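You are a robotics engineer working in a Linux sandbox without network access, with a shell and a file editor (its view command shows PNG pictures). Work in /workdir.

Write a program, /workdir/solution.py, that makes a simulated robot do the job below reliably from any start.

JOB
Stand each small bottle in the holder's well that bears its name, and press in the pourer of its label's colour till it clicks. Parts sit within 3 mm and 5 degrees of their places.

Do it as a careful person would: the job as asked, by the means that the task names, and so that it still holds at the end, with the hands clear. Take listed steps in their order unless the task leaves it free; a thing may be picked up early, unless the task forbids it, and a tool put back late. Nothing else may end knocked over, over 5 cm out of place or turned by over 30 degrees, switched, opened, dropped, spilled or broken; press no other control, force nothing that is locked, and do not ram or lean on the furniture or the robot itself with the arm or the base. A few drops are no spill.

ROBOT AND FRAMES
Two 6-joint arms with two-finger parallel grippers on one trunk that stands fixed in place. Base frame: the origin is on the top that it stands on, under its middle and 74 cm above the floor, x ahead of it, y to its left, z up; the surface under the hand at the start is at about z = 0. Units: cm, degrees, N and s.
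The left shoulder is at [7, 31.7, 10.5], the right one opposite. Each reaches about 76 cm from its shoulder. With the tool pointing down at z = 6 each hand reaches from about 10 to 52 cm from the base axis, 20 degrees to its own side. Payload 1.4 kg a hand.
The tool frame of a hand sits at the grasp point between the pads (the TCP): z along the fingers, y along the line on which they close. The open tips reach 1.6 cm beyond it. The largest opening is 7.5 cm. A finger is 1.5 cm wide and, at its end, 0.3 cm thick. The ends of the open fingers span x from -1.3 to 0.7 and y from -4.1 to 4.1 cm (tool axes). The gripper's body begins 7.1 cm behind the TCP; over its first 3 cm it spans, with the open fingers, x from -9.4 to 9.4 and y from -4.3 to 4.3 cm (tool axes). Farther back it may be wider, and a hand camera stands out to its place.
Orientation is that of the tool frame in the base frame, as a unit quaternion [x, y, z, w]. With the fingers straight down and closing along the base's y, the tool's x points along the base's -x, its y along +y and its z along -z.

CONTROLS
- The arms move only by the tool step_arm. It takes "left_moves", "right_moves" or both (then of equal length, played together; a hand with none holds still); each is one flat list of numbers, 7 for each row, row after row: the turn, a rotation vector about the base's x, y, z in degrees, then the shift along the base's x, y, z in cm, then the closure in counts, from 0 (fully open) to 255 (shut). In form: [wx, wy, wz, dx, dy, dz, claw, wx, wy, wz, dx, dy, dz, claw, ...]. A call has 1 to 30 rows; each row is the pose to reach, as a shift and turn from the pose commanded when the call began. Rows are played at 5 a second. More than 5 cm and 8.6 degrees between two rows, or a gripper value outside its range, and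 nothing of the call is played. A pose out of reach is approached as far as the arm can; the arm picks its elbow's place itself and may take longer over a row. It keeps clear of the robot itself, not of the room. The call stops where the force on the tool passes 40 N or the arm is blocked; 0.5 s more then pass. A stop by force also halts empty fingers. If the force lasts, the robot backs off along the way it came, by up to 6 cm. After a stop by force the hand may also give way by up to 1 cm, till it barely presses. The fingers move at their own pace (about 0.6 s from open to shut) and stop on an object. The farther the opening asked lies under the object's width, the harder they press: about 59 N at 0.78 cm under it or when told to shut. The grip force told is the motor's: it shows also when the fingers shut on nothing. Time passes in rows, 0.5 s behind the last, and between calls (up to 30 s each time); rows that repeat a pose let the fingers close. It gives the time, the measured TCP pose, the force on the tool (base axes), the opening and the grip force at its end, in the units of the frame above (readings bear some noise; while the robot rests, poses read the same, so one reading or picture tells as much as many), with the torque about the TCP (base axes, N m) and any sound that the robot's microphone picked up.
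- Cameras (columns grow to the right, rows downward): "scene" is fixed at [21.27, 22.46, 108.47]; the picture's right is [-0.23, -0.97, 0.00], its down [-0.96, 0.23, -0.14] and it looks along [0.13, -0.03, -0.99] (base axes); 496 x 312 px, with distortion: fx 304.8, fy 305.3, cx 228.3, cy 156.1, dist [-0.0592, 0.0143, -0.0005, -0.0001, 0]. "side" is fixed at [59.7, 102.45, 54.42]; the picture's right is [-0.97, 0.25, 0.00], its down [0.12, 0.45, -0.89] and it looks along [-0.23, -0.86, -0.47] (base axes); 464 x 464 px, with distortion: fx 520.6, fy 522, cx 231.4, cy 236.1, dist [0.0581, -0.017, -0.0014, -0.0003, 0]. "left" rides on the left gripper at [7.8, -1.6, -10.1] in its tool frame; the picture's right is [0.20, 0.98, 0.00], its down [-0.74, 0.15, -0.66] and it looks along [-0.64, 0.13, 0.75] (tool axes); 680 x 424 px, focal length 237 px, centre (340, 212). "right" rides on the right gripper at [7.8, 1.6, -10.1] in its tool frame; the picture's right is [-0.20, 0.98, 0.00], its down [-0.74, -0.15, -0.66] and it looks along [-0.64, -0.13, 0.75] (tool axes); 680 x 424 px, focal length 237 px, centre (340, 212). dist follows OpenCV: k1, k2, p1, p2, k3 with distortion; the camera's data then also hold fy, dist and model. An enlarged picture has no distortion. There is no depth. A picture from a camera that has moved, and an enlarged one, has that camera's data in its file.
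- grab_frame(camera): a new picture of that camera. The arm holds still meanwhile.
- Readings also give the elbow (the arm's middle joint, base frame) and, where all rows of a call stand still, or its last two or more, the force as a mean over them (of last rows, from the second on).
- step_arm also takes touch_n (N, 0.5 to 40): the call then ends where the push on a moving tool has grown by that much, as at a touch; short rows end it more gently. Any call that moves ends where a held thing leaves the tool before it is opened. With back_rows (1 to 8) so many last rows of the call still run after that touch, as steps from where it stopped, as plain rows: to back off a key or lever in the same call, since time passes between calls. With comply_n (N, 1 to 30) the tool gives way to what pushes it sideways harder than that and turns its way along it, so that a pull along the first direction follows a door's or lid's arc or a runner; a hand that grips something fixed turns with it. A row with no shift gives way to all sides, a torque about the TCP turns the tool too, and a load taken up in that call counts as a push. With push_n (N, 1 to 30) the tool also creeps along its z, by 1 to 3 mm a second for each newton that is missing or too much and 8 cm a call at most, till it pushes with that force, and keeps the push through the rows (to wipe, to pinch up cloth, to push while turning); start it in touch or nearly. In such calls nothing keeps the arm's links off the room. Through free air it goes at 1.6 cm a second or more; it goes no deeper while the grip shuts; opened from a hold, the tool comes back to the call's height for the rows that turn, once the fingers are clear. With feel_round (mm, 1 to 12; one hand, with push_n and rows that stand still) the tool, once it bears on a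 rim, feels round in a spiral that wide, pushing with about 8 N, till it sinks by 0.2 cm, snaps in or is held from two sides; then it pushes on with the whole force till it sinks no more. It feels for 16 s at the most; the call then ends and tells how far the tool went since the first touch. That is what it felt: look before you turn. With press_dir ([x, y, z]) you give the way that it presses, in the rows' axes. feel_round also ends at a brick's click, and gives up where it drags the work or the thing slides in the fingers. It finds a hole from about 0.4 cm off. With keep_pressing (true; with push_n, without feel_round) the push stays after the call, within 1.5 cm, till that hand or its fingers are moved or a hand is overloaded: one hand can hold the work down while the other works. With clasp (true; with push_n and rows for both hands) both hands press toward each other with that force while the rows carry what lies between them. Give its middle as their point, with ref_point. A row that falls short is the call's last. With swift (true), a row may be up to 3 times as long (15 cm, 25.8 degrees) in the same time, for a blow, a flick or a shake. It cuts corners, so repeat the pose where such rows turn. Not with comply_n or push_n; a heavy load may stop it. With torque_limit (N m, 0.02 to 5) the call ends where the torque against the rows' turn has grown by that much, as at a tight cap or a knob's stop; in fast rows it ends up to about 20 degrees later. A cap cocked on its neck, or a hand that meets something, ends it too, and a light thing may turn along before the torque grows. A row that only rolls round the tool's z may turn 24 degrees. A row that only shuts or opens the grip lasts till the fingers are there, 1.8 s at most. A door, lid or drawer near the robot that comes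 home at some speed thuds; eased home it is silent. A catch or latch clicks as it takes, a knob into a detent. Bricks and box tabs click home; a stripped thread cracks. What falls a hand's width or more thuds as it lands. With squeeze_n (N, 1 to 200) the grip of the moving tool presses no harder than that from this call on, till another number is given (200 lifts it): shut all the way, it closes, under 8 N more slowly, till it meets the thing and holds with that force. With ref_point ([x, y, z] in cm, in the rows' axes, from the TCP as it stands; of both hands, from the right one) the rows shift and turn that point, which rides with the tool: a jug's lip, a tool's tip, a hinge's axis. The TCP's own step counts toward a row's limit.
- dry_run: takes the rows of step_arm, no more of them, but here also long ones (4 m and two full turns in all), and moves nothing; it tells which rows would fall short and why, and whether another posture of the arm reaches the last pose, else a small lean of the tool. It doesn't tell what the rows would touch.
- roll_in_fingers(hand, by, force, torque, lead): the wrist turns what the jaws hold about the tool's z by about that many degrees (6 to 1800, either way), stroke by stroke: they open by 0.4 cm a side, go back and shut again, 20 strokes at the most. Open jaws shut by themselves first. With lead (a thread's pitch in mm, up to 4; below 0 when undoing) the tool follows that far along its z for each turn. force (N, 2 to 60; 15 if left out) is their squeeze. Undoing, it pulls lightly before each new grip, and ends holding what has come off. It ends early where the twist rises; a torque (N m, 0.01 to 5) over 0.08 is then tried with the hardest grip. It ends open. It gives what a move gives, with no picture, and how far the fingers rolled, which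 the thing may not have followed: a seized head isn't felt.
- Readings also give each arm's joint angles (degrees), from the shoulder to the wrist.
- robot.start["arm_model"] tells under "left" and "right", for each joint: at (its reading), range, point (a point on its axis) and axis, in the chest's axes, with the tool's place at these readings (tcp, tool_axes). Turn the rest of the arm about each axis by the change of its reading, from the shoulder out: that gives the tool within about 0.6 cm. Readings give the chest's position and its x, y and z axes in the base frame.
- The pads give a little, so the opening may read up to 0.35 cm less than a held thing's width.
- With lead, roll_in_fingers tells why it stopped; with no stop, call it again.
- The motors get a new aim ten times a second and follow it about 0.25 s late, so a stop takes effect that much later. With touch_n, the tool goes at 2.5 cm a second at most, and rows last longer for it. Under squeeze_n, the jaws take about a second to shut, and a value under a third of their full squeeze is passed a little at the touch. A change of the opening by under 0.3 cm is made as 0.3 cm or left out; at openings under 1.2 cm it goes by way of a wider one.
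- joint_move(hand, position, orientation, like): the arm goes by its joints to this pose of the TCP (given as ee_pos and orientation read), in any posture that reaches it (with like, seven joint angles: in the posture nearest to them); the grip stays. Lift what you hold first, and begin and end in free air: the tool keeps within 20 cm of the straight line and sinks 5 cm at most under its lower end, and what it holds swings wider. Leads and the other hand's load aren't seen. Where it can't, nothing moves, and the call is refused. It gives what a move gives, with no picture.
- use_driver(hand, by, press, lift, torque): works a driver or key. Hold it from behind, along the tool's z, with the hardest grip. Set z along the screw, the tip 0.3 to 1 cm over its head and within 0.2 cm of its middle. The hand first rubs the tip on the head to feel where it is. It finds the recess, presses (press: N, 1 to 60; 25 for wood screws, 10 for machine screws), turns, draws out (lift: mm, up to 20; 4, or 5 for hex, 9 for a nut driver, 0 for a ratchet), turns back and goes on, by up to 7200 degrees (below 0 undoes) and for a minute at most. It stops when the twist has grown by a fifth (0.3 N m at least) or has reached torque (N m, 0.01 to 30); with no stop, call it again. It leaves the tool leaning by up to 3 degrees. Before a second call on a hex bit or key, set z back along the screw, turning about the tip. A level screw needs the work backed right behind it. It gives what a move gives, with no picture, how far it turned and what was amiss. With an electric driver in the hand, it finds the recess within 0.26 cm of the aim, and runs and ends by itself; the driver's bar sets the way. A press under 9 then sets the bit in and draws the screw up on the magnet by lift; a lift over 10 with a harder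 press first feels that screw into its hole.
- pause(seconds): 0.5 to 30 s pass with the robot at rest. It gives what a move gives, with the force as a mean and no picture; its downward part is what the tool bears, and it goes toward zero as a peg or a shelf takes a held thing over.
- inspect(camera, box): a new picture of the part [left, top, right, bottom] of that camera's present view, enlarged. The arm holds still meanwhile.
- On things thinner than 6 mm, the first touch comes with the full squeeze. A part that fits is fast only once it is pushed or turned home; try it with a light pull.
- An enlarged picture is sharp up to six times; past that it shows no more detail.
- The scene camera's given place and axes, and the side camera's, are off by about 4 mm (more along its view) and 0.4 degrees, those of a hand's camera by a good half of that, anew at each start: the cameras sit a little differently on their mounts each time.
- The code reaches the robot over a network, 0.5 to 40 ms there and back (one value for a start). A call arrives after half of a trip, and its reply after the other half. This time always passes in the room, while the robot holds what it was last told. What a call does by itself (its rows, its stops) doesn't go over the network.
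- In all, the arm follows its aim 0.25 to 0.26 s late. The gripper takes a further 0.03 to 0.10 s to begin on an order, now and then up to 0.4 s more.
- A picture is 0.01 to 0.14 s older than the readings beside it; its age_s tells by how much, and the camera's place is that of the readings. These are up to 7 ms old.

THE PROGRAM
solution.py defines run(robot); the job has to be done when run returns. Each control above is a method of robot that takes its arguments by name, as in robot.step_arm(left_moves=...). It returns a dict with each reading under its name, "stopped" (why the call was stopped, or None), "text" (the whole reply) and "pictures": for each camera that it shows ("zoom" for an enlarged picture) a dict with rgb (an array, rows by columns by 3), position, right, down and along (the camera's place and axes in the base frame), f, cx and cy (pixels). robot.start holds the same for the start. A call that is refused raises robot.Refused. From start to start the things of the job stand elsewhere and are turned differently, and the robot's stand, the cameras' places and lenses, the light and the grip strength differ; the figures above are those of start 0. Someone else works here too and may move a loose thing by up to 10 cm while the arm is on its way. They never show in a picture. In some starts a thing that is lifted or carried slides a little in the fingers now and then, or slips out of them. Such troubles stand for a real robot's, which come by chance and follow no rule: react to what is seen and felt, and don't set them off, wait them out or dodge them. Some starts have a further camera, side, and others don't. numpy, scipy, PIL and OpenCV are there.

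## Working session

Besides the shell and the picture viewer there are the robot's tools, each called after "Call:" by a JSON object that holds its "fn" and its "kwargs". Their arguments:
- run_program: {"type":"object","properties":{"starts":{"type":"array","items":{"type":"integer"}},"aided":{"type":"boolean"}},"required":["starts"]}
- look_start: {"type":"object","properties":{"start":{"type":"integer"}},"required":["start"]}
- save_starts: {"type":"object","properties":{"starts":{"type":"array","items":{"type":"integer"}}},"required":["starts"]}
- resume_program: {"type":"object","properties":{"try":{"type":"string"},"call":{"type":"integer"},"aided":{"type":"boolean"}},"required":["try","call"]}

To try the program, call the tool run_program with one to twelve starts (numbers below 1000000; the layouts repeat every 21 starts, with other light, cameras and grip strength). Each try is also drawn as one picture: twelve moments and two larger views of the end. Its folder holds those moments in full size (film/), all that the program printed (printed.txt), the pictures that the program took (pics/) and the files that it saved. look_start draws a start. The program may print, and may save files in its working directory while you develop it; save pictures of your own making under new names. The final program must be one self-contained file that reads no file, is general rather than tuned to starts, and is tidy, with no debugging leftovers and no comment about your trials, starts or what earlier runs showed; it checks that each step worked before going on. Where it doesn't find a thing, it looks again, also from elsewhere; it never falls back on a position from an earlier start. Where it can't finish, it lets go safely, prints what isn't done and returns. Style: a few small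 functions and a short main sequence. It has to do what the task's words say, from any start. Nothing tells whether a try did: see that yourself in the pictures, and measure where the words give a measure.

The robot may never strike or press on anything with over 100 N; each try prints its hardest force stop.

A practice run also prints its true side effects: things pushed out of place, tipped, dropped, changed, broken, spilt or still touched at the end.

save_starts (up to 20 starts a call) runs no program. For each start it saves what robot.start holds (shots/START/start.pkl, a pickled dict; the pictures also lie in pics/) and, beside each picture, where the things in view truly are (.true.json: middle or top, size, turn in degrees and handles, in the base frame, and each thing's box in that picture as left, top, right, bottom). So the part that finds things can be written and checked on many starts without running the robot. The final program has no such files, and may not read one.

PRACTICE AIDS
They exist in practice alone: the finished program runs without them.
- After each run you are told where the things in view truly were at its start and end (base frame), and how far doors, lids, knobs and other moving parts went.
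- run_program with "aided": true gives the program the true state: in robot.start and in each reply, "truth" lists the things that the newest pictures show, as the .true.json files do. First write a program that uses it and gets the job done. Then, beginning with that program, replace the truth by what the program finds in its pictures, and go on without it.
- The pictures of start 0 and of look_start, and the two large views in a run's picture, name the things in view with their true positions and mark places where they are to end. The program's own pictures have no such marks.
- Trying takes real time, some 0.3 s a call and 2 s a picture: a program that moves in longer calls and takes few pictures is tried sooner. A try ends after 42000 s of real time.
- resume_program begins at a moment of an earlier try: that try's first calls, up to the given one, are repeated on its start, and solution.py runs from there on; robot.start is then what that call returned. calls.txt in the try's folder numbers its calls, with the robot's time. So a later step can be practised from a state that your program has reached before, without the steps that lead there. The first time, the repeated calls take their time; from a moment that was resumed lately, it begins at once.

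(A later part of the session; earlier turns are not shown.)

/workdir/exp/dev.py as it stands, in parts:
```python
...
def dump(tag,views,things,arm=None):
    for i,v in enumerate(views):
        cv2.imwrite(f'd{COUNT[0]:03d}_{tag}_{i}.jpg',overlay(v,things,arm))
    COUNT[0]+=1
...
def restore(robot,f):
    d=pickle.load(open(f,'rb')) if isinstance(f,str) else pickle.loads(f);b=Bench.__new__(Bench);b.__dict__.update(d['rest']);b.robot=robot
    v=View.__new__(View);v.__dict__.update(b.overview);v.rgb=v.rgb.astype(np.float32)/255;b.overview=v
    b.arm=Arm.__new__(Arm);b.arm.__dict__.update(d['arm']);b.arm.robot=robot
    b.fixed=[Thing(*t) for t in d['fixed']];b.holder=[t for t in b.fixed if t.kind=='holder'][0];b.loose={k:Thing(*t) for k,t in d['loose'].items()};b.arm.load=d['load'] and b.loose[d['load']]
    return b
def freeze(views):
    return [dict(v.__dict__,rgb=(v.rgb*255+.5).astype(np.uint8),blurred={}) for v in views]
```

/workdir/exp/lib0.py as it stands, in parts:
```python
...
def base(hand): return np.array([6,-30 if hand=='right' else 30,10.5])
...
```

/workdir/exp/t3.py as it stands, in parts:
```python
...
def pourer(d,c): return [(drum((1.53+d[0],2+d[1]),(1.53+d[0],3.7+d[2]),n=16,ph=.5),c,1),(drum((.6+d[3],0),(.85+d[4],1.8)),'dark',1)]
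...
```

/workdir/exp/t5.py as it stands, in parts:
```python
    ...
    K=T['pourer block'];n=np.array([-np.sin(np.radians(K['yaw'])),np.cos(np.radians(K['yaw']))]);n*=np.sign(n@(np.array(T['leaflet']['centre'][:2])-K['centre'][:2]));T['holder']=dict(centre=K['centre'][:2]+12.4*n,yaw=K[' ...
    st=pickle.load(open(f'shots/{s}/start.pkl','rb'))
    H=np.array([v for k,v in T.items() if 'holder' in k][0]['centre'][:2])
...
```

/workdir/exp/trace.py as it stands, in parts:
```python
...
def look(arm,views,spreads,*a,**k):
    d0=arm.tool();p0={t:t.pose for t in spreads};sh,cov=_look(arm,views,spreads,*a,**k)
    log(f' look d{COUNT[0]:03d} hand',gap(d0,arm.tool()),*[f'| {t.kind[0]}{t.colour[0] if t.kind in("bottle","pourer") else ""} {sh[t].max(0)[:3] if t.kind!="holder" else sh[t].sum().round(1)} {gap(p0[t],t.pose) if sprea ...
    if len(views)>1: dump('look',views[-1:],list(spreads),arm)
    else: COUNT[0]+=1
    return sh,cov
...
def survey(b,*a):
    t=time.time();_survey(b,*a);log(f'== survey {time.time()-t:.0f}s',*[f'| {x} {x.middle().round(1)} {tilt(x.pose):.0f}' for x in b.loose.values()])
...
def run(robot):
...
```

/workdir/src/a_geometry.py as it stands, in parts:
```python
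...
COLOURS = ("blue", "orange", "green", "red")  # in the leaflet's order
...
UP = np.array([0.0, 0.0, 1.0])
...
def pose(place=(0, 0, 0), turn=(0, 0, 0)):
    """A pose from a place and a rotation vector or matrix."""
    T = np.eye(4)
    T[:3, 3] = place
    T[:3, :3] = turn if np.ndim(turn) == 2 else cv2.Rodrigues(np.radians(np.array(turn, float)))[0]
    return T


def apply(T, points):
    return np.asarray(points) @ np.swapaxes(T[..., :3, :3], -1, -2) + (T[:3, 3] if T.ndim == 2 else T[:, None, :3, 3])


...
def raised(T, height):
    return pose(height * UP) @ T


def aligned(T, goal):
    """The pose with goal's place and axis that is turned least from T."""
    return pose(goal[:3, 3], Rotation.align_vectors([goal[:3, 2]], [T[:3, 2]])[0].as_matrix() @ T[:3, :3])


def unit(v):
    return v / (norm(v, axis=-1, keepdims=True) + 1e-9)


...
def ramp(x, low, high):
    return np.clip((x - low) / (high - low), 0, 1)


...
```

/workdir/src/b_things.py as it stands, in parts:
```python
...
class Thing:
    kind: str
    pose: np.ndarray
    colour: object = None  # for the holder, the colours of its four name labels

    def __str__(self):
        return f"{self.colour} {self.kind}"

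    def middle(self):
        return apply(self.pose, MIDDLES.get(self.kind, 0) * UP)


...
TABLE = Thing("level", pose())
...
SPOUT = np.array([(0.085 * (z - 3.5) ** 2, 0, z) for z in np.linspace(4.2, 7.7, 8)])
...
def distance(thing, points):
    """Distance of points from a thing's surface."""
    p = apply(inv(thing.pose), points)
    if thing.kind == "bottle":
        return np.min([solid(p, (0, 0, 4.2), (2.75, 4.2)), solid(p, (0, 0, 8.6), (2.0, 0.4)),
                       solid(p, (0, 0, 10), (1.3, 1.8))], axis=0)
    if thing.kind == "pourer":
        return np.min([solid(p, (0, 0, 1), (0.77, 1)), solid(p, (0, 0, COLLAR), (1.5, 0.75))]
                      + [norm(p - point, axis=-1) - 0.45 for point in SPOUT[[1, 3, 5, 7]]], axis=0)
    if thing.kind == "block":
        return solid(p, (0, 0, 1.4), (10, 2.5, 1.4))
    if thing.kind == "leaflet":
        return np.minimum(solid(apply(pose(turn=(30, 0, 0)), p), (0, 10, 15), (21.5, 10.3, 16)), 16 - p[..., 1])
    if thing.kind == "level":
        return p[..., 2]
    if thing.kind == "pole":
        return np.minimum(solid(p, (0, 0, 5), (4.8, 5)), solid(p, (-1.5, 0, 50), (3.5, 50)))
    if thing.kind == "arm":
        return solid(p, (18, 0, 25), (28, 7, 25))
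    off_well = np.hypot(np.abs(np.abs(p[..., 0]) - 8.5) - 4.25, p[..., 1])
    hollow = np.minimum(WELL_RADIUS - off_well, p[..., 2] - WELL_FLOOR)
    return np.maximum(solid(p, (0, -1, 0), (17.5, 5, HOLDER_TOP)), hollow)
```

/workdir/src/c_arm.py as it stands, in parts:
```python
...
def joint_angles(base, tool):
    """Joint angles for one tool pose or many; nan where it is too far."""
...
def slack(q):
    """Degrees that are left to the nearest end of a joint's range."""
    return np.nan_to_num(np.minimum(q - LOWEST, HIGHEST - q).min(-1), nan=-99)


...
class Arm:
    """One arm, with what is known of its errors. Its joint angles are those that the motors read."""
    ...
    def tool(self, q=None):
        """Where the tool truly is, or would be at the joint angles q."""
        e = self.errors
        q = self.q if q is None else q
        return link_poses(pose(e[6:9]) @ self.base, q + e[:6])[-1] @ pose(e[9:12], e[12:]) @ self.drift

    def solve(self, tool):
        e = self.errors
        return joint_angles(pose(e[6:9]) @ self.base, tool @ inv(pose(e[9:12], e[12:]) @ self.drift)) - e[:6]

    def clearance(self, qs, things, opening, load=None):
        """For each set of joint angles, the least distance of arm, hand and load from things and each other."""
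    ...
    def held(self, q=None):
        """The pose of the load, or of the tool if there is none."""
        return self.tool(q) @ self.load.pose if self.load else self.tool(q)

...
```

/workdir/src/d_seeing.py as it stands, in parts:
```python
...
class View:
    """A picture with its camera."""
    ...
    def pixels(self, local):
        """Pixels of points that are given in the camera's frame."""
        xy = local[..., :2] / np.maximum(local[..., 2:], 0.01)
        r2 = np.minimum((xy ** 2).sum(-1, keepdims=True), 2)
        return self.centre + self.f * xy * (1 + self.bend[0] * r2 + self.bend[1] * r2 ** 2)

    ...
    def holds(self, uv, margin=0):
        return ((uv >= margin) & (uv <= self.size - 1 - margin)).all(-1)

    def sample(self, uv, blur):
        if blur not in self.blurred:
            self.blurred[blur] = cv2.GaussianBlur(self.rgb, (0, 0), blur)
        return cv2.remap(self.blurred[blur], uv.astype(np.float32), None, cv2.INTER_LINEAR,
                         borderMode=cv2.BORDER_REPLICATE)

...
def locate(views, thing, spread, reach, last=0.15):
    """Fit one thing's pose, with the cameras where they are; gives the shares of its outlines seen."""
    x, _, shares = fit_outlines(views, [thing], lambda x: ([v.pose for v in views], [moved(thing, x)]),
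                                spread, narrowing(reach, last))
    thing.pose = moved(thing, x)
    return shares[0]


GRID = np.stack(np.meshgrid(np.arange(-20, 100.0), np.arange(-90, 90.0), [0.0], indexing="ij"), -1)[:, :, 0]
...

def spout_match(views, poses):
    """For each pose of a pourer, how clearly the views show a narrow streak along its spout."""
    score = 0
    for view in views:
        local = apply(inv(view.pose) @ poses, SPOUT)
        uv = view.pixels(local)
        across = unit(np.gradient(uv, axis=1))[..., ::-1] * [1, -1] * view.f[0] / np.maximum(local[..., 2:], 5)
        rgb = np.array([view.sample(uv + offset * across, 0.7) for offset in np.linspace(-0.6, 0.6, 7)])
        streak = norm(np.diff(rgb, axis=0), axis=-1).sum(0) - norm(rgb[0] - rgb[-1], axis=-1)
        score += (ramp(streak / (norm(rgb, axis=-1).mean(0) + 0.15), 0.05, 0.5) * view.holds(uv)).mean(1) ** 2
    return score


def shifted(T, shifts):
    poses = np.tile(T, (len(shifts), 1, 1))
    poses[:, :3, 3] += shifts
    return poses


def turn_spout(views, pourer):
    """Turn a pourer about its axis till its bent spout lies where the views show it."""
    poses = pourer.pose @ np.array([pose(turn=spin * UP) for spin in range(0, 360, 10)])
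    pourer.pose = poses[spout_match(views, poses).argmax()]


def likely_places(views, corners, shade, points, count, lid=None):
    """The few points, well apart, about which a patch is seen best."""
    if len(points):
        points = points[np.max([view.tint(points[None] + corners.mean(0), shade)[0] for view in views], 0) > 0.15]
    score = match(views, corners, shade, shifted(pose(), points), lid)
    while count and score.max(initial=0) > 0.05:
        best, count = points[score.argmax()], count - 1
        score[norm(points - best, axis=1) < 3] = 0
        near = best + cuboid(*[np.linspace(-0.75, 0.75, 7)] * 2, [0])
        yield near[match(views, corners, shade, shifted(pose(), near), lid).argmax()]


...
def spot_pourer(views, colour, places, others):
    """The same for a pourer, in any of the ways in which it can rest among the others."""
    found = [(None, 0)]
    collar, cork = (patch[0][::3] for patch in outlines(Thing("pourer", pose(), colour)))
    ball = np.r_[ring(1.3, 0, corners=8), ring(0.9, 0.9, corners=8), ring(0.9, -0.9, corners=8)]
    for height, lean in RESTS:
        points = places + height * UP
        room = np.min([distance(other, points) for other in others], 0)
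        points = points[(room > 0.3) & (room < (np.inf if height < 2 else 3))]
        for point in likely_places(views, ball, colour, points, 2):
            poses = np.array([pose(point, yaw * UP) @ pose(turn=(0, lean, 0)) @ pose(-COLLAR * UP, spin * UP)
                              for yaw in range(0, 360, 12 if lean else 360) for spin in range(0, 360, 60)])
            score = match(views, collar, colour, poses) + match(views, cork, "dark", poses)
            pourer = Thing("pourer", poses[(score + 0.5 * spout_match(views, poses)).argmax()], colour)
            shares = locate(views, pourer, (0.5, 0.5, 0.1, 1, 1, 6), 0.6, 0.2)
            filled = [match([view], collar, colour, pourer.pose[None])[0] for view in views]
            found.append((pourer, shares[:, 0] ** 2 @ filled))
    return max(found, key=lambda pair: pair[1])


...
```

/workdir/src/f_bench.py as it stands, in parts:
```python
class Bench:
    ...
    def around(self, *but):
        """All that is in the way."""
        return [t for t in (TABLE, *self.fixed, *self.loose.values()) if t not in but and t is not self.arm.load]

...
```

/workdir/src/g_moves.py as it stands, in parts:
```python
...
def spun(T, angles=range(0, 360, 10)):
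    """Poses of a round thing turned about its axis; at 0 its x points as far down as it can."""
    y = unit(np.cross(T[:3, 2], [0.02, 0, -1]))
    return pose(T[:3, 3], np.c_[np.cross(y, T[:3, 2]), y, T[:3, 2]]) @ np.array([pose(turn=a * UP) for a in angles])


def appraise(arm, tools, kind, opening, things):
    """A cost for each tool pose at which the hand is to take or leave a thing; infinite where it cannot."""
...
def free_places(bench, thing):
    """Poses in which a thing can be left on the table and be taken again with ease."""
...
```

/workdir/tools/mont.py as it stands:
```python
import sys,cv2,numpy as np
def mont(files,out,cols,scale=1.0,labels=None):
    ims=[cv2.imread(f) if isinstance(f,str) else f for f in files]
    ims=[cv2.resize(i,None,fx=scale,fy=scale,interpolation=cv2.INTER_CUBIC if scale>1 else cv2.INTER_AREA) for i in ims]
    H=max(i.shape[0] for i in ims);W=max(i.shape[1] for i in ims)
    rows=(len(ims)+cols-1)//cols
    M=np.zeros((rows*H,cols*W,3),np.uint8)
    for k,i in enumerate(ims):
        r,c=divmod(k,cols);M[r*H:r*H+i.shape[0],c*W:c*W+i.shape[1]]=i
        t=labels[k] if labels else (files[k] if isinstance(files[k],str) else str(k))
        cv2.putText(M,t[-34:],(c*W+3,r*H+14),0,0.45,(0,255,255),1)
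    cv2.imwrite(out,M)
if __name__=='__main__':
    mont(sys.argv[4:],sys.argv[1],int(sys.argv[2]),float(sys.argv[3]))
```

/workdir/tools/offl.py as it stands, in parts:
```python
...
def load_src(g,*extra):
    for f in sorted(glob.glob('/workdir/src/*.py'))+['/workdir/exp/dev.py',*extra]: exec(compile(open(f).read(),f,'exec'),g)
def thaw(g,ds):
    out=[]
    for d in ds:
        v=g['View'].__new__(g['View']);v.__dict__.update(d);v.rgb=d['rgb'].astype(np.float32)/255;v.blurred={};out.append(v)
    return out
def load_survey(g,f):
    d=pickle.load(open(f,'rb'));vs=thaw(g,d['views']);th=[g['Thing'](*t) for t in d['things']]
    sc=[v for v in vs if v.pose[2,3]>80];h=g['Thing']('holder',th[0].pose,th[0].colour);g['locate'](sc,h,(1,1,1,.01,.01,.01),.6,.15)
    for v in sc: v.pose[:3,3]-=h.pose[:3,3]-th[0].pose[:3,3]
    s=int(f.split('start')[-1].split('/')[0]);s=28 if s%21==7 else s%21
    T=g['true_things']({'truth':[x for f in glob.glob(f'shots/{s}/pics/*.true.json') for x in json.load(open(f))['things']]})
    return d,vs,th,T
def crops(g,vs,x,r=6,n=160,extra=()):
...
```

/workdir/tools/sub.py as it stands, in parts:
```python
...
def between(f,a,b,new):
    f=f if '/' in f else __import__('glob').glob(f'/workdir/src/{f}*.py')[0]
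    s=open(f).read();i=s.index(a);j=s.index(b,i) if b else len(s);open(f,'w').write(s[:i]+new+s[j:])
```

View /workdir/v/a.png

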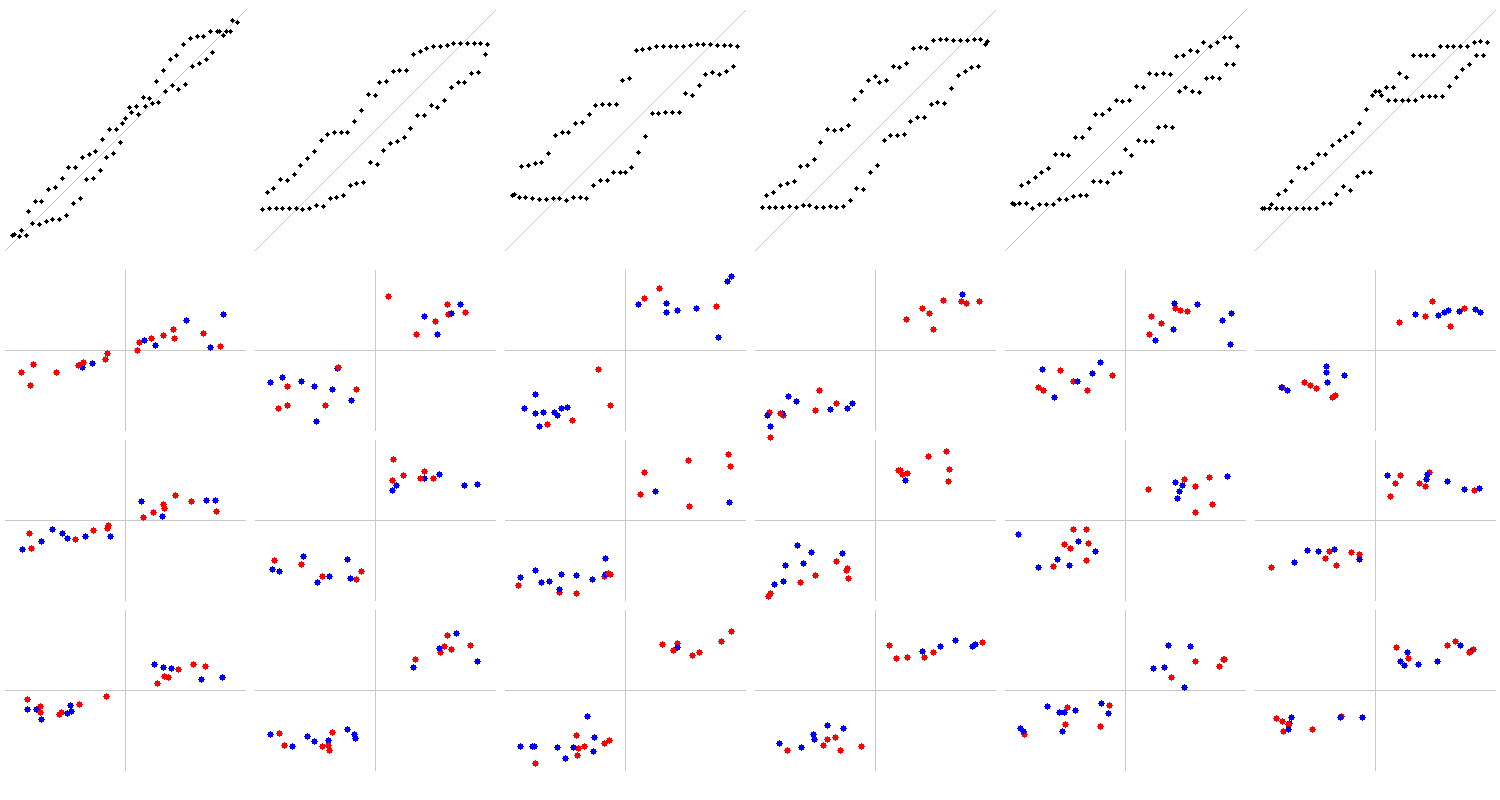

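```bash
cd /workdir; L=runs/025_start1/log.txt; awk '/>> set_aside blue/{n++} n==1' $L | head -24| cut -c1-220; echo ...;  awk '/>> set_aside blue/{n++} n==4' $L | head -22| cut -c1-220; ls runs/025_start1/film; python3 tools/mont.py v/a.png 3 .8 $(ls runs/025_start1/d0*look*.jpg | head -6)
```

```text
>> set_aside blue pourer
saved 35 set_aside
>> take blue pourer
>> reach_for blue pourer
36 t=61.9 n5 held [ 30.11 -15.52  24.17] aim-q [-0.19  0.57 -0.83 -0.44 -0.55  0.42] F [-0.71 -0.51 -0.77] op 2.82 
37 t=65.3 n14 held [ 36.06 -23.    11.6 ] aim-q [-0.22 -0.45  0.84 -1.35  0.61 -0.92] F [1.6 0.9 0.7] op 2.82 
 look d019 hand [ 0.04  0.09 -0.03 -0.2   0.14  0.21] | h 12.8  | pb [0.93 0.06] [-0.    0.03  0.03 -1.47  0.84 -2.49]
40 t=68.3 n5 held [ 36.12 -22.89  11.55] aim-q [-0.22 -0.46  0.74 -1.14  0.61 -0.82] F [1.34 0.44 1.  ] op 2.82 
41 t=71.3 n12 held [ 35.96 -22.1   11.13] aim-q [ 0.37 -0.48  0.73 -1.07 -0.79 -0.94] F [1.4 0.4 1.2] op 2.82 
 look d020 hand [ 0.11  0.   -0.    0.11 -0.02  0.13] | h 11.3  | pb [0.95 0.01] [ 0.22 -0.08 -0.06  0.78 -2.17 -1.72]
44 t=74.2 n5 held [ 35.96 -22.13  11.08] aim-q [ 0.37 -0.44  0.66 -1.06 -0.79 -0.74] F [ 1.39 -0.33  1.02] op 2.82 
45 t=77.6 n14 held [ 36.05 -22.38  11.35] aim-q [ 0.31  0.44 -1.01  0.7   0.2   0.69] F [-1.8  0.4 -1.1] op 2.82 
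 look d021 hand [ 0.07 -0.1   0.01 -0.03  0.04 -0.13] | h 12.2  | pb [0.89 0.  ] [ 0.26  0.37 -0.08  0.44  0.33  0.6 ]
48 t=80.4 n5 held [ 36.06 -22.55  11.44] aim-q [ 0.29  0.47 -0.98  0.71  0.19  0.49] F [-1.2  -0.51 -1.08] op 2.82 
49 t=83.8 n14 held [ 35.98 -21.44  11.09] aim-q [ 0.35 -0.37  0.75 -1.07 -0.76 -1.05] F [ 1.5 -0.5  1.1] op 2.82 
 look d022 hand [ 0.13 -0.   -0.    0.07 -0.02  0.19] | h 11.1  | pb [0.94 0.05] [-0.18 -0.39  0.06 -0.22 -1.1   0.17]
!! reach_for the hand found no good stand at the blue pourer
!! take the hand found no good stand at the blue pourer
!! set_aside the hand found no good stand at the blue pourer
>> back_out
saved 51 back_out
52 t=85.9 n5 held [ 36.16 -21.36  11.21] aim-q [ 0.41 -0.33  0.74 -0.99 -0.83 -0.76] F [1.42 0.25 0.58] op 6.3 
53 t=88.0 n8 held [ 31.06 -21.88  14.35] aim-q [ 0.49 -0.34 -1.03  0.9  -0.85 -0.76] F [ 0.4 -0.4 -2.4] op 6.3 
<< back_out 2.1s 
...
>> set_aside blue pourer
saved 143 set_aside
>> take blue pourer
>> reach_for blue pourer
144 t=246.9 n5 held [ 30.01 -15.56  24.02] aim-q [-0.15  0.52 -0.82 -0.69 -0.59  0.72] F [-1.27 -0.6  -1.65] op 2.91 
145 t=250.3 n14 held [ 38.26 -24.5   10.02] aim-q [-0.21 -0.73  0.62 -1.08  0.74 -0.88] F [ 1.6 -0.2  1.1] op 2.91 
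 look d052 hand [ 0.01  0.19  0.01 -0.16  0.19  0.16] | h 12.0  | pb [0.86 0.01] [ 0.26  0.25 -0.03 -0.53  0.75 -0.56]
148 t=253.1 n5 held [ 38.29 -24.27  10.07] aim-q [-0.19 -0.74  0.6  -0.89  0.55 -0.78] F [1.73 0.   0.27] op 2.91 
149 t=256.4 n13 held [ 36.24 -22.3   11.24] aim-q [ 0.5  -0.31  0.59 -0.93 -0.99 -0.86] F [1.7 0.1 0.9] op 2.91 
 look d053 hand [0.13 0.03 0.   0.07 0.03 0.19] | h 11.0  | pb [0.91 0.05] [ 0.03 -0.28 -0.03 -0.08 -2.24 -1.4 ]
152 t=259.2 n5 held [ 36.26 -22.38  11.15] aim-q [ 0.41 -0.35  0.51 -0.71 -0.68 -0.66] F [ 1.32 -0.15  0.83] op 2.91 
153 t=261.4 n8 held [ 36.95 -21.83   9.92] aim-q [ 0.43  0.49 -1.17  0.97 -0.69  0.66] F [-0.3 -1.  -1. ] op 2.91 
 look d054 hand [ 0.05 -0.    0.02  0.19  0.06  0.02] | h 10.5  | pb [0.9  0.07] [ 0.62  0.08 -0.08 -1.01 -0.26  1.46]
156 t=264.1 n5 held [ 36.9  -21.9    9.99] aim-q [ 0.43  0.48 -1.11  0.95 -0.69  0.46] F [-1.19 -0.69 -0.77] op 2.91 
157 t=266.6 n10 held [ 40.31 -20.11   8.03] aim-q [ 0.29  0.71 -1.26 -0.79 -0.69 -0.72] F [-2.  -2.7 -0.9] op 2.91 
 look d055 hand [ 0.02 -0.08 -0.01 -0.25  0.01  0.27] | h 8.8  | pb [0.98 0.05] [ 0.03 -0.24  0.05 -0.31  0.4  -2.6 ]
160 t=269.7 n14 held [ 41.57 -17.3    9.74] aim-q [0. 0. 0. 0. 0. 0.] F [-2.8 -0.6  3.2] op 2.91 {'stopped': 'stopped in row 12 (right hand): the force on the tool passed its limit at 49 N (the readings are from after th
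!! reach_for the arm was stopped: stopped in row 12 (right hand): the force on the tool passed its limit at 49 N (the readings are from after the stop); the commanded pose is now the measured one
!! take the arm was stopped: stopped in row 12 (right hand): the force on the tool passed its limit at 49 N (the readings are from after the stop); the commanded pose is now the measured one
!! set_aside the arm was stopped: stopped in row 12 (right hand): the force on the tool passed its limit at 49 N (the readings are from after the stop); the commanded pose is now the measured one
>> back_out
saved 160 back_out
00_0s.png
01_13s.png
02_30s.png
03_62s.png
04_80s.png
05_99s.png
06_123s.png
07_146s.png
08_185s.png
09_232s.png
10_278s.png
11_328s.png
```

View /workdir/v/a.png

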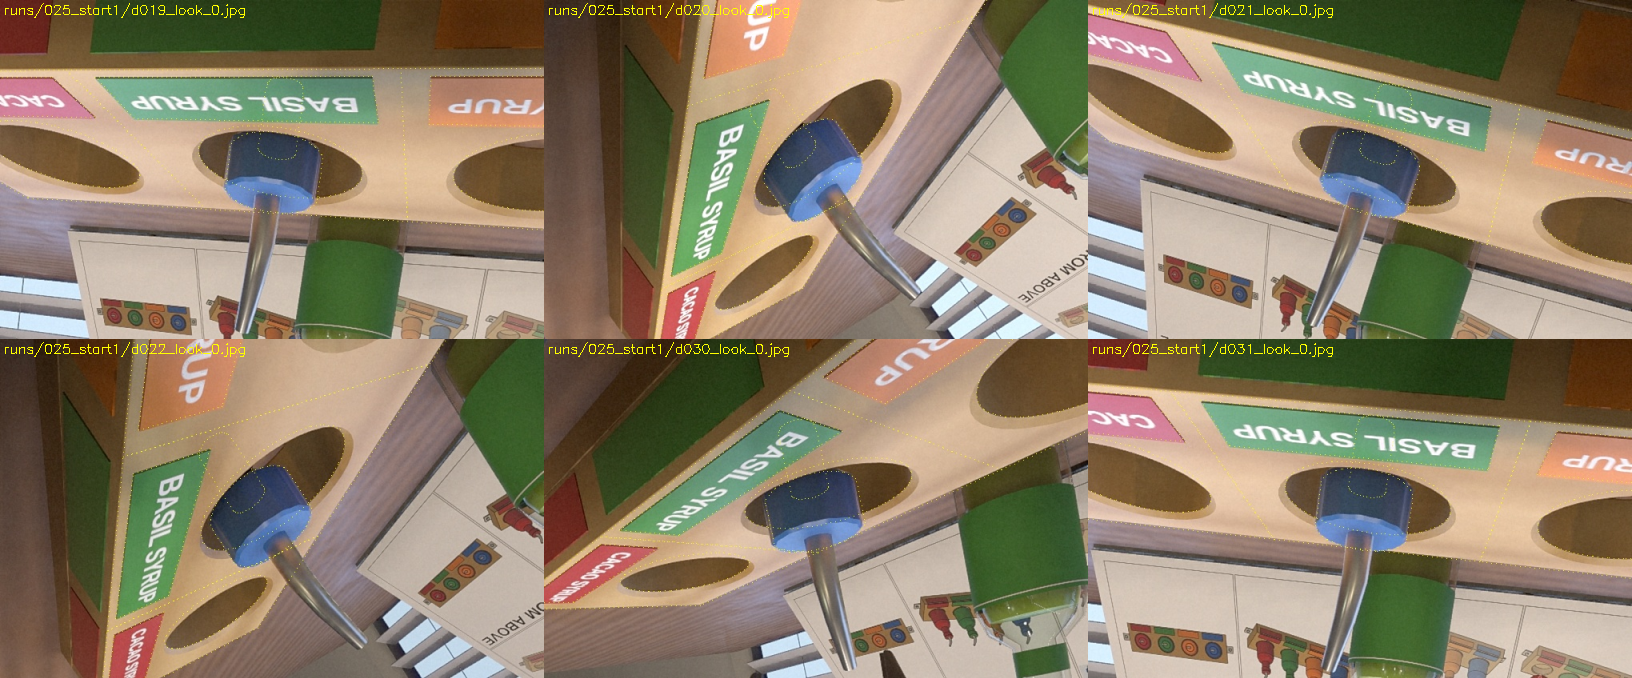

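```bash
cd /workdir; ls runs/025_start{0,16,1}/state*; cat > exp/t18.py <<'E'
from tools.offl import *
load_src(globals())
for f in (sorted(glob.glob(f'runs/025_start{s}/state*.pkl'),key=os.path.getmtime)[-1] for s in (0,16,1)):
    b=restore(None,f);arm=b.arm;p=arm.load;print(f,p,'held mid',p.middle(),'axis',p.pose[:3,2],'x',p.pose[:3,0],'q',arm.q,arm.opening)
    p2=Thing('pourer',arm.held(),p.colour);pl=free_places(b,p2);tools=pl@inv(p.pose);q=arm.solve(tools);ok=slack(q)>1
    print(len(pl),ok.sum(),np.sort(arm.clearance(q[ok],[TABLE],arm.opening+2))[-5:]);c=appraise(arm,tools,'pourer',arm.opening+2,b.around(TABLE));print(c.min())
    print('here',[(t.kind,arm.clearance(arm.q[None],[t],arm.opening,p)[0].round(1)) for t in b.around()])
    if np.isfinite(c.min()):
        g=arm.solve(raised(tools[c.argmin()],3));print(g,[(t.kind,arm.clearance(g[None],[t],arm.opening,p)[0].round(1)) for t in b.around()])
E
python3 - < exp/t18.py
```

```text
runs/025_start0/state35.pkl
runs/025_start0/state49.pkl
runs/025_start0/state50.pkl
runs/025_start1/state107.pkl
runs/025_start1/state123.pkl
runs/025_start1/state143.pkl
runs/025_start1/state160.pkl
runs/025_start1/state180.pkl
runs/025_start1/state195.pkl
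runs/025_start1/state196.pkl
runs/025_start1/state35.pkl
runs/025_start1/state51.pkl
runs/025_start1/state71.pkl
runs/025_start1/state87.pkl
runs/025_start16/state35.pkl
runs/025_start16/state47.pkl
runs/025_start16/state48.pkl
runs/025_start0/state50.pkl blue pourer held mid [2.36 0.38 1.34] axis [-0.92 -0.24 -0.3 ] x [-0.35  0.85  0.4 ] q [  0.6   44.63 -35.28  -4.   -16.89  65.9 ] 0.76
336 89 [0.34 0.34 0.34 0.34 0.34]
0.009728167108081859
here [('level', np.float64(-9.0)), ('pole', np.float64(-9.0)), ('arm', np.float64(-9.0)), ('holder', np.float64(-9.0)), ('leaflet', np.float64(-9.0)), ('block', np.float64(-9.0)), ('bottle', np.float64(-9.0)), ('bottle', np.float64(-9.0)), ('bottle', np.float64(-9.0)), ('bottle', np.float64(-9.0)), ('pourer', np.float64(-9.0)), ('pourer', np.float64(-9.0)), ('pourer', np.float64(-9.0))]
[-131.91    8.65   27.95  -20.35   -2.88    9.61] [('level', np.float64(3.0)), ('pole', np.float64(4.1)), ('arm', np.float64(4.1)), ('holder', np.float64(4.1)), ('leaflet', np.float64(4.1)), ('block', np.float64(4.1)), ('bottle', np.float64(4.1)), ('bottle', np.float64(4.1)), ('bottle', np.float64(4.1)), ('bottle', np.float64(4.1)), ('pourer', np.float64(4.1)), ('pourer', np.float64(4.1)), ('pourer', np.float64(4.1))]
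runs/025_start16/state48.pkl blue pourer held mid [0.04 0.   0.52] axis [ 0.99  0.   -0.17] x [-0.03 -0.99 -0.15] q [ 34.02  51.28 -54.53  -7.13   6.61  36.5 ] 2.83
336 60 [0.07 0.11 0.12 0.12 0.12]
inf
here [('level', np.float64(7.6)), ('pole', np.float64(10.9)), ('arm', np.float64(10.9)), ('holder', np.float64(7.5)), ('leaflet', np.float64(6.5)), ('block', np.float64(10.9)), ('bottle', np.float64(10.6)), ('bottle', np.float64(10.9)), ('bottle', np.float64(3.5)), ('bottle', np.float64(10.9)), ('pourer', np.float64(10.9)), ('pourer', np.float64(10.9)), ('pourer', np.float64(9.2))]
runs/025_start1/state196.pkl orange pourer held mid [0.04 0.   0.47] axis [-1.   -0.   -0.01] x [-0.01 -0.15  0.99] q [ 49.74  43.47 -36.63  -6.32  -1.92  20.11] 2.86
432 127 [0.08 0.08 0.08 0.09 0.09]
inf
here [('level', np.float64(6.2)), ('pole', np.float64(8.6)), ('arm', np.float64(8.5)), ('holder', np.float64(4.1)), ('leaflet', np.float64(7.3)), ('block', np.float64(8.6)), ('bottle', np.float64(6.2)), ('bottle', np.float64(8.6)), ('bottle', np.float64(8.6)), ('bottle', np.float64(8.6)), ('pourer', np.float64(8.6)), ('pourer', np.float64(8.6)), ('pourer', np.float64(8.6))]
```

```bash
cd /workdir; cat runs/025_start1/pics/$(ls runs/025_start1/pics | grep zoom.json | tail -1); cat > exp/t19.py <<'E'
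from tools.offl import *
load_src(globals())
def pic(f):
    d=json.load(open(f));d['rgb']=cv2.imread(f.replace('.json','.png'))[...,::-1];return d
def closeups(run,state,key,lo,hi,pose0=None):
    b=restore(None,f'{run}/state{state}.pkl');arm=b.arm;s=int(run.split('start')[1])
    class R: pass
    r=R();r.start=pickle.load(open(f'shots/{s}/start.pkl','rb'));nom=Arm(r,arm.hand).lens;out=[];p=b.loose[key]
    for f in sorted(glob.glob(f'{run}/pics/*_zoom.json')):
        n=int(os.path.basename(f)[:3]);w=f'{run}/pics/{n-1:03d}_{arm.hand}.json'
        if not lo<=n<=hi or not os.path.exists(w): continue
        vs=[View(pic(w)),View(pic(f))];arm.q=joint_angles(arm.base,vs[0].pose@inv(nom));arm.drift=np.eye(4)
        for v in vs: v.pose=arm.tool()@arm.lens
        sp={b.holder:None,p:(.7,.7,.7,5,5,.01) if p.middle()[2]>2 else (.7,.7,.03,.5,.5,6)}
        sh=look(arm,vs,sp,(.25,.4),1.0)[0][p]
        if sh[:,0].max()>.3: out.append((freeze(vs),p.pose.copy(),n))
    return out
sets={'well15':closeups('runs/025_start1',35,('pourer','blue'),40,200),'seat76':closeups('runs/025_start15',392,('pourer','blue'),480,600),
 'lie1':closeups('runs/025_start1',180,('pourer','orange'),215,300),'lie0':closeups('runs/025_start0',35,('pourer','blue'),40,200),'lie16':closeups('runs/025_start16',35,('pourer','blue'),40,200),'lie15':closeups('runs/025_start15',35,('pourer','blue'),40,62)}
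print({k:[x[2] for x in v] for k,v in sets.items()});pickle.dump(sets,open('v/spouts.pkl','wb'))
E
python3 - < exp/t19.py; ls runs/025_start15/pics | tail -12 | tr '\n' ' '; ls runs/025_start1/pics | tail -12 | tr '\n' ' '
```

```text
{"position": [28.71, -6.55, 14.54], "right": [-0.8218, 0.5696, -0.016], "down": [0.4234, 0.6292, 0.6517], "along": [0.3813, 0.5288, -0.7584], "f": 622.3, "cx": 333.4, "cy": 302.6, "age_s": 0.109}{'well15': [48, 53, 58, 63, 75, 82, 93, 98, 103, 107, 118, 125, 135, 140, 144, 149, 159, 165, 176, 180, 185, 189, 200], 'seat76': [], 'lie1': [217, 225], 'lie0': [48, 57], 'lie16': [48, 54], 'lie15': [47, 52]}
441_right.json 441_right.png 442_zoom.json 442_zoom.png 445_right.json 445_right.png 446_zoom.json 446_zoom.png 449_right.json 449_right.png 450_zoom.json 450_zoom.png 210_right.json 210_right.png 212_right.json 212_right.png 216_right.json 216_right.png 217_zoom.json 217_zoom.png 224_right.json 224_right.png 225_zoom.json 225_zoom.png 
```

```bash
cd /workdir; sed -i 's/480,600/432,600/' exp/t19.py; python3 - < exp/t19.py >/dev/null; python3 - <<'E'
from tools.sub import *
between('d','def spout_match','def shifted','''def spout_match(views, poses):
    """For each pose of a pourer, how clearly the views show an edge on both sides of its spout and at its tip."""
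    score = 0
    for view in views:
        local = apply(inv(view.pose) @ poses, SPOUT)
        uv, scale = view.pixels(local), view.f[0] / np.maximum(local[..., 2:], 5)
        along, step = unit(np.gradient(uv, axis=1)), max(1, round(0.12 * scale.mean()))

        def edge(way, offset):
            inner, outer = (view.sample(uv + way * (offset * scale + side), 0.7 * step) for side in (-step, step))
            contrast = norm(inner - outer, axis=-1) / (norm(inner + outer, axis=-1) / 2 + 0.15)
            return contrast / (contrast + 0.12) * view.holds(uv)

        sides = np.minimum(*(edge(along[..., ::-1] * [way, -way], SPOUT_RADII) for way in (-1, 1)))
        score += (0.85 * sides.mean(1) + 0.15 * edge(along, 0.3)[:, -1]) ** 2
    return score


''')
sub('b','''RESTS = ''','''SPOUT_RADII = np.linspace(0.39, 0.25, 8)[:, None]
RESTS = ''')
E
cat > exp/t20.py <<'E'
from tools.offl import *
load_src(globals())
sets=pickle.load(open('v/spouts.pkl','rb'));ims=[]
for k,S in sets.items():
    tot=0;res=[]
    for fv,P,n in S:
        vs=thaw(globals(),fv);poses=spun(P)
        if k in('well15','seat76'): poses=np.array([aligned(pose(turn=a*UP),P) for a in range(0,360,10)])
        sc=spout_match(vs[1:],poses);tot=tot+sc;res.append(f'{sc.argmax()*10}({sc.max():.2f}/{np.median(sc):.2f})')
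        if len(res)<=4 and len(ims)<18: ims+=crops(globals(),vs[1:],Thing('pourer',poses[sc.argmax()],'blue'),5,260)
    print(k,*res,'=>',tot.argmax()*10)
ims+=[ims[0]*0]*(-len(ims)%6);cv2.imwrite('v/a.png',np.vstack([np.hstack(ims[i:i+6]) for i in range(0,len(ims),6)]))
E
python3 - < exp/t20.py
```

```text
well15 230(0.42/0.11) 10(0.31/0.15) 0(0.45/0.14) 10(0.29/0.13) 0(0.00/0.00) 0(0.00/0.00) 190(0.30/0.16) 10(0.32/0.17) 10(0.36/0.17) 230(0.48/0.15) 0(0.00/0.00) 0(0.00/0.00) 20(0.38/0.22) 10(0.37/0.13) 0(0.30/0.05) 10(0.43/0.16) 0(0.00/0.00) 0(0.00/0.00) 350(0.35/0.17) 40(0.37/0.14) 350(0.38/0.18) 10(0.24/0.06) 0(0.00/0.00) => 10
seat76 50(0.30/0.14) 70(0.37/0.15) 80(0.44/0.14) 210(0.37/0.13) 180(0.35/0.12) => 70
lie1 10(0.46/0.07) 0(0.37/0.06) => 0
lie0 40(0.30/0.13) 50(0.35/0.15) => 40
lie16 150(0.49/0.15) 170(0.41/0.11) => 160
lie15 160(0.45/0.14) 170(0.37/0.12) => 160
```

View /workdir/v/a.png

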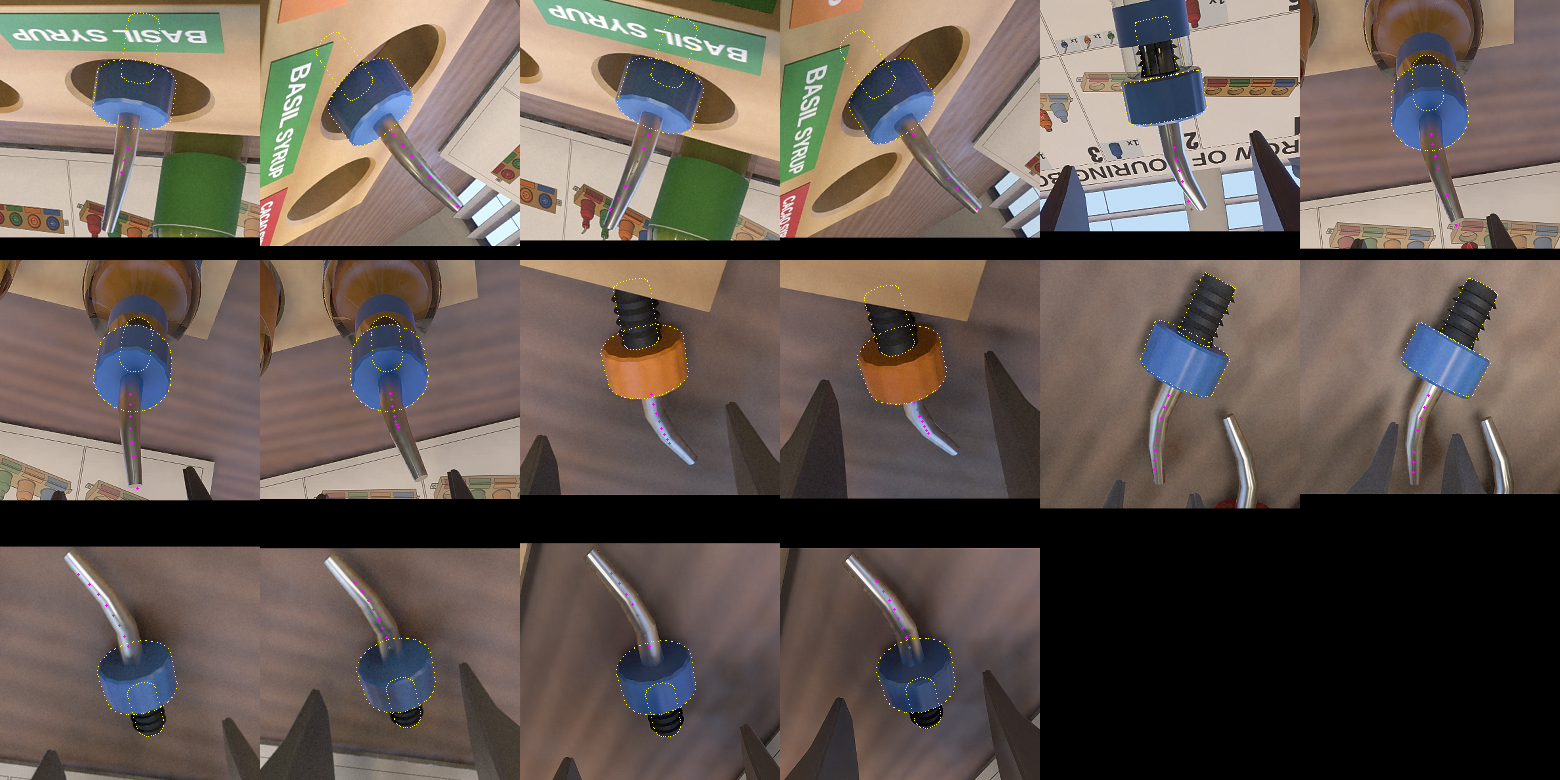

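```bash
cd /workdir; python3 - <<'E'
from tools.sub import *
between('d','def spout_match','def shifted','''def spout_match(views, poses):
    """For each pose of a pourer, along how many cm of its spout the views show an edge on both sides."""
    score = 0
    for view in views:
        local = apply(inv(view.pose) @ poses, SPOUT)
        uv, scale = view.pixels(local), view.f[0] / np.maximum(local[..., 2:], 5)
        along, step, edges = np.gradient(uv, axis=1), max(1, round(0.12 * scale.mean())), []
        for across in (unit(along)[..., ::-1] * [side, -side] for side in (-1, 1)):
            inner, outer = (view.sample(uv + across * (SPOUT_RADII * scale + d), 0.7 * step) for d in (-step, step))
            edges.append(ramp(norm(inner - outer, axis=-1) / (norm(inner + outer, axis=-1) / 2 + 0.15), 0, 0.15))
        score += ((np.min(edges, 0) - 0.4) * view.holds(uv) * norm(along / scale, axis=-1)).sum(1)
    return score


''')
E
cat > exp/t21.py <<'E'
from tools.offl import *
load_src(globals())
from scipy.optimize import minimize
sets=pickle.load(open('v/spouts.pkl','rb'));D={}
for k,S in sets.items():
    D[k]=[]
    for fv,P,n in S:
        vs=thaw(globals(),fv);poses=spun(P)
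        if k in('well15','seat76'): poses=np.array([aligned(pose(turn=a*UP),P) for a in range(0,360,10)])
        if vs[1].pose[2,3]<50 and spout_match(vs[1:],poses).any(): D[k].append((vs,poses))
D['well15']=D['well15'][:8]
def shape(p):
    global SPOUT,SPOUT_RADII
    z=np.linspace(4.1,7.7,13);SPOUT=np.c_[np.interp(z,(4.7,5.5,6.2,7,7.9),p[:5]),0*z,z];SPOUT_RADII=np.linspace(p[5],p[6],13)[:,None]
def f(p):
    shape(p);return -sum(sum(spout_match(vs[1:],P[[1,2] if k=='well15' else [7,8] if k=='seat76' else slice(None)]) for vs,P in S).max() for k,S in D.items())
p0=np.array([0,.25,.5,1,1.55,.39,.25]);print(f(p0))
r=minimize(f,p0,method='Nelder-Mead',options=dict(maxfev=400,initial_simplex=np.r_[[p0],p0+np.eye(7)*.08]));print(r.x,r.fun);shape(r.x)
for k,S in D.items():
    sc=[spout_match(vs[1:],P) for vs,P in S];print(k,*[f'{s.argmax()*10}({s.max():.1f}/{np.median(s):.1f})' for s in sc],'=>',sum(sc).argmax()*10)
E
python3 - < exp/t21.py
```

```text
-38.35993411675118
[-0.1   0.28  0.53  1.1   1.43  0.42  0.26] -40.67450718735626
well15 10(2.2/0.7) 10(1.6/0.6) 0(2.2/0.5) 10(1.5/0.4) 350(1.7/0.8) 10(2.2/0.8) 10(1.6/0.7) 10(2.4/0.4) => 10
seat76 70(1.8/0.7) 70(2.0/0.4) 80(2.0/0.5) 70(2.3/0.3) 70(1.9/0.2) => 70
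lie1 10(1.3/0.1) 0(0.8/-0.2) => 10
lie0 50(2.1/0.9) 130(2.3/1.0) => 50
lie16 70(2.7/0.7) 70(2.5/0.7) => 70
lie15 70(2.6/1.0) 70(2.2/0.5) => 70
```

```bash
cd /workdir; python3 - <<'E'
from tools.sub import *
between('b','SPOUT = ','RESTS','''SPOUT = np.c_[[0, 0, 0.08, 0.22, 0.38, 0.55, 0.85, 1.12, 1.36], np.zeros(9), np.linspace(4.1, 7.7, 9)]
SPOUT_RADII = np.linspace(0.42, 0.26, 9)[:, None]
''')
sub('b','SPOUT[[1, 3, 5, 7]]','SPOUT[::2]')
sub('b','''    colour: object = None  # for the holder, the colours of its four name labels
''','''    colour: object = None  # for the holder, the colours of its four name labels
    votes: object = 0  # for a pourer, what speaks for each turn of its spout, in steps of 10 degrees
''')
between('d','def turn_spout','def likely_places','''def turn_spout(views, pourer):
    """Turn a pourer about its axis till its bent spout lies where these and earlier views show it."""
    poses = pourer.pose @ np.array([pose(turn=spin * UP) for spin in range(0, 360, 10)])
    votes = pourer.votes + spout_match(views, poses)
    best = np.where(apply(poses, SPOUT)[:, -1, 2] > 0.35, votes, -np.inf).argmax()
    pourer.pose, pourer.votes = poses[best], np.roll(votes, -best)


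''')
sub('d','''            pourer = Thing("pourer", poses[(score + 0.5 * spout_match(views, poses)).argmax()], colour)
            shares = locate(views, pourer, (0.5, 0.5, 0.1, 1, 1, 6), 0.6, 0.2)
''','''            pourer = Thing("pourer", poses[(score + 0.1 * spout_match(views, poses)).argmax()], colour)
            shares = locate(views, pourer, (0.5, 0.5, 0.1, 1, 1, 6), 0.6, 0.2)
            turn_spout(views, pourer)
''')
E
cat > exp/t22.py <<'E'
from tools.offl import *
load_src(globals())
ims=[]
for f in sorted(glob.glob('runs/00[89]_*/survey.pkl')):
    d,vs,th,T=load_survey(globals(),f);s=int(f.split('start')[-1].split('/')[0])%21
    if s in(9,19): continue
    b=restore(None,f'v/bench{s}.pkl');old=b.loose;b.loose={k:v for k,v in old.items() if k[0]!='pourer'}
    places=GRID[norm(GRID - b.arm.base[:3, 3], axis=-1) < 80];out=[]
    for c in COLOURS:
        p,su=spot_pourer(vs,c,places,b.around(TABLE))
        if su<1: out.append(f'{c} missing {su:.1f}');continue
        t=T['pourer',c];err=(apply(p.pose,4*UP)-t['centre']);ty=np.degrees(np.arctan2(p.pose[1,0],p.pose[0,0]))
        dy=np.degrees(np.arccos(min(1,old['pourer',c].pose[:3,2]@p.pose[:3,2]))) if ('pourer',c) in old else -1
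        out.append(f'{c[0]} su{su:.1f} e{norm(err):.1f} ax{dy:.0f} spin{np.degrees(np.arccos(-p.pose[2,0])):.0f} yaw{(ty-t["yaw"]+180)%360-180:.0f} h{t["foot_top_z"][1]-t["foot_top_z"][0]:.1f} v{p.votes[0]:.1f}')
    print(s,' | '.join(out),flush=True)
E
python3 - < exp/t22.py
```

```text
0 b su4.3 e0.4 ax0 spin90 yaw-0 h3.5 v14.7 | o su2.0 e0.5 ax0 spin50 yaw0 h3.5 v3.4 | g su3.7 e0.5 ax0 spin60 yaw-0 h4.3 v11.0 | r su2.4 e0.6 ax0 spin80 yaw2 h3.5 v12.3
1 b su3.3 e0.4 ax0 spin90 yaw6 h8.0 v6.8 | o su2.3 e0.4 ax0 spin120 yaw4 h3.5 v7.8 | g su3.1 e0.4 ax0 spin110 yaw0 h3.5 v8.3 | r su4.1 e0.4 ax0 spin80 yaw-0 h3.5 v13.8
16 b su4.8 e0.2 ax0 spin70 yaw-0 h3.5 v16.4 | o su3.2 e0.3 ax0 spin70 yaw1 h3.5 v11.7 | g su4.7 e0.2 ax0 spin90 yaw8 h8.0 v4.3 | r su4.2 e0.2 ax0 spin90 yaw4 h6.1 v14.1
6 b su3.4 e0.3 ax0 spin90 yaw-0 h3.5 v3.3 | o su2.2 e0.4 ax0 spin150 yaw1 h3.5 v4.5 | g su2.6 e0.3 ax0 spin110 yaw2 h3.5 v9.4 | r su3.4 e0.4 ax1 spin150 yaw-14 h6.1 v7.0
2 b su3.9 e0.8 ax0 spin50 yaw-0 h3.5 v10.8 | o su4.3 e0.8 ax0 spin60 yaw-1 h3.5 v10.4 | g su4.5 e0.9 ax0 spin110 yaw0 h3.5 v16.5 | r su2.7 e0.8 ax1 spin70 yaw1 h3.5 v13.8
3 b su1.5 e1.3 ax0 spin160 yaw3 h3.5 v4.8 | o su3.3 e1.2 ax0 spin120 yaw0 h3.5 v10.4 | g su3.0 e1.2 ax0 spin110 yaw-179 h3.5 v6.5 | r su1.9 e1.3 ax0 spin70 yaw-0 h3.5 v4.6
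7 b su3.0 e0.4 ax0 spin80 yaw-2 h3.5 v10.5 | o su1.4 e0.4 ax2 spin160 yaw3 h3.5 v8.6 | g su2.2 e0.4 ax0 spin100 yaw-0 h3.5 v7.7 | r su2.4 e0.4 ax0 spin80 yaw-0 h3.5 v4.2
10 b su3.7 e0.3 ax0 spin90 yaw1 h8.0 v4.7 | o su1.1 e0.5 ax0 spin100 yaw0 h3.5 v12.2 | g su3.9 e0.6 ax1 spin140 yaw2 h3.8 v13.3 | r su4.9 e0.6 ax0 spin90 yaw0 h3.5 v13.8
12 b su2.9 e1.1 ax0 spin90 yaw-2 h8.0 v3.0 | orange missing 0.1 | g su2.0 e1.0 ax0 spin80 yaw-2 h3.5 v9.0 | r su2.1 e1.0 ax0 spin80 yaw-0 h3.5 v6.0
13 b su2.7 e1.3 ax0 spin70 yaw-2 h3.5 v6.6 | o su2.5 e1.3 ax0 spin90 yaw-1 h3.5 v11.9 | g su2.5 e1.2 ax0 spin90 yaw-1 h3.5 v7.0 | r su2.8 e1.4 ax1 spin50 yaw1 h3.5 v9.7
14 b su3.5 e1.0 ax0 spin80 yaw1 h3.5 v17.0 | o su1.5 e1.1 ax0 spin80 yaw-2 h3.5 v21.2 | g su2.4 e1.0 ax0 spin90 yaw-1 h3.5 v11.4 | r su3.1 e1.0 ax0 spin80 yaw1 h3.5 v13.7
17 b su4.9 e0.7 ax0 spin50 yaw-1 h3.5 v12.6 | o su2.2 e0.7 ax0 spin90 yaw-32 h8.0 v2.4 | g su2.5 e0.7 ax0 spin40 yaw1 h3.7 v3.4 | r su2.4 e0.8 ax0 spin90 yaw-3 h8.0 v5.3
18 b su4.5 e0.8 ax0 spin90 yaw-0 h3.5 v11.1 | o su4.2 e0.8 ax0 spin80 yaw1 h3.5 v8.3 | g su3.8 e0.7 ax0 spin90 yaw-1 h3.5 v17.0 | r su3.4 e0.8 ax0 spin70 yaw-2 h3.5 v13.1
```

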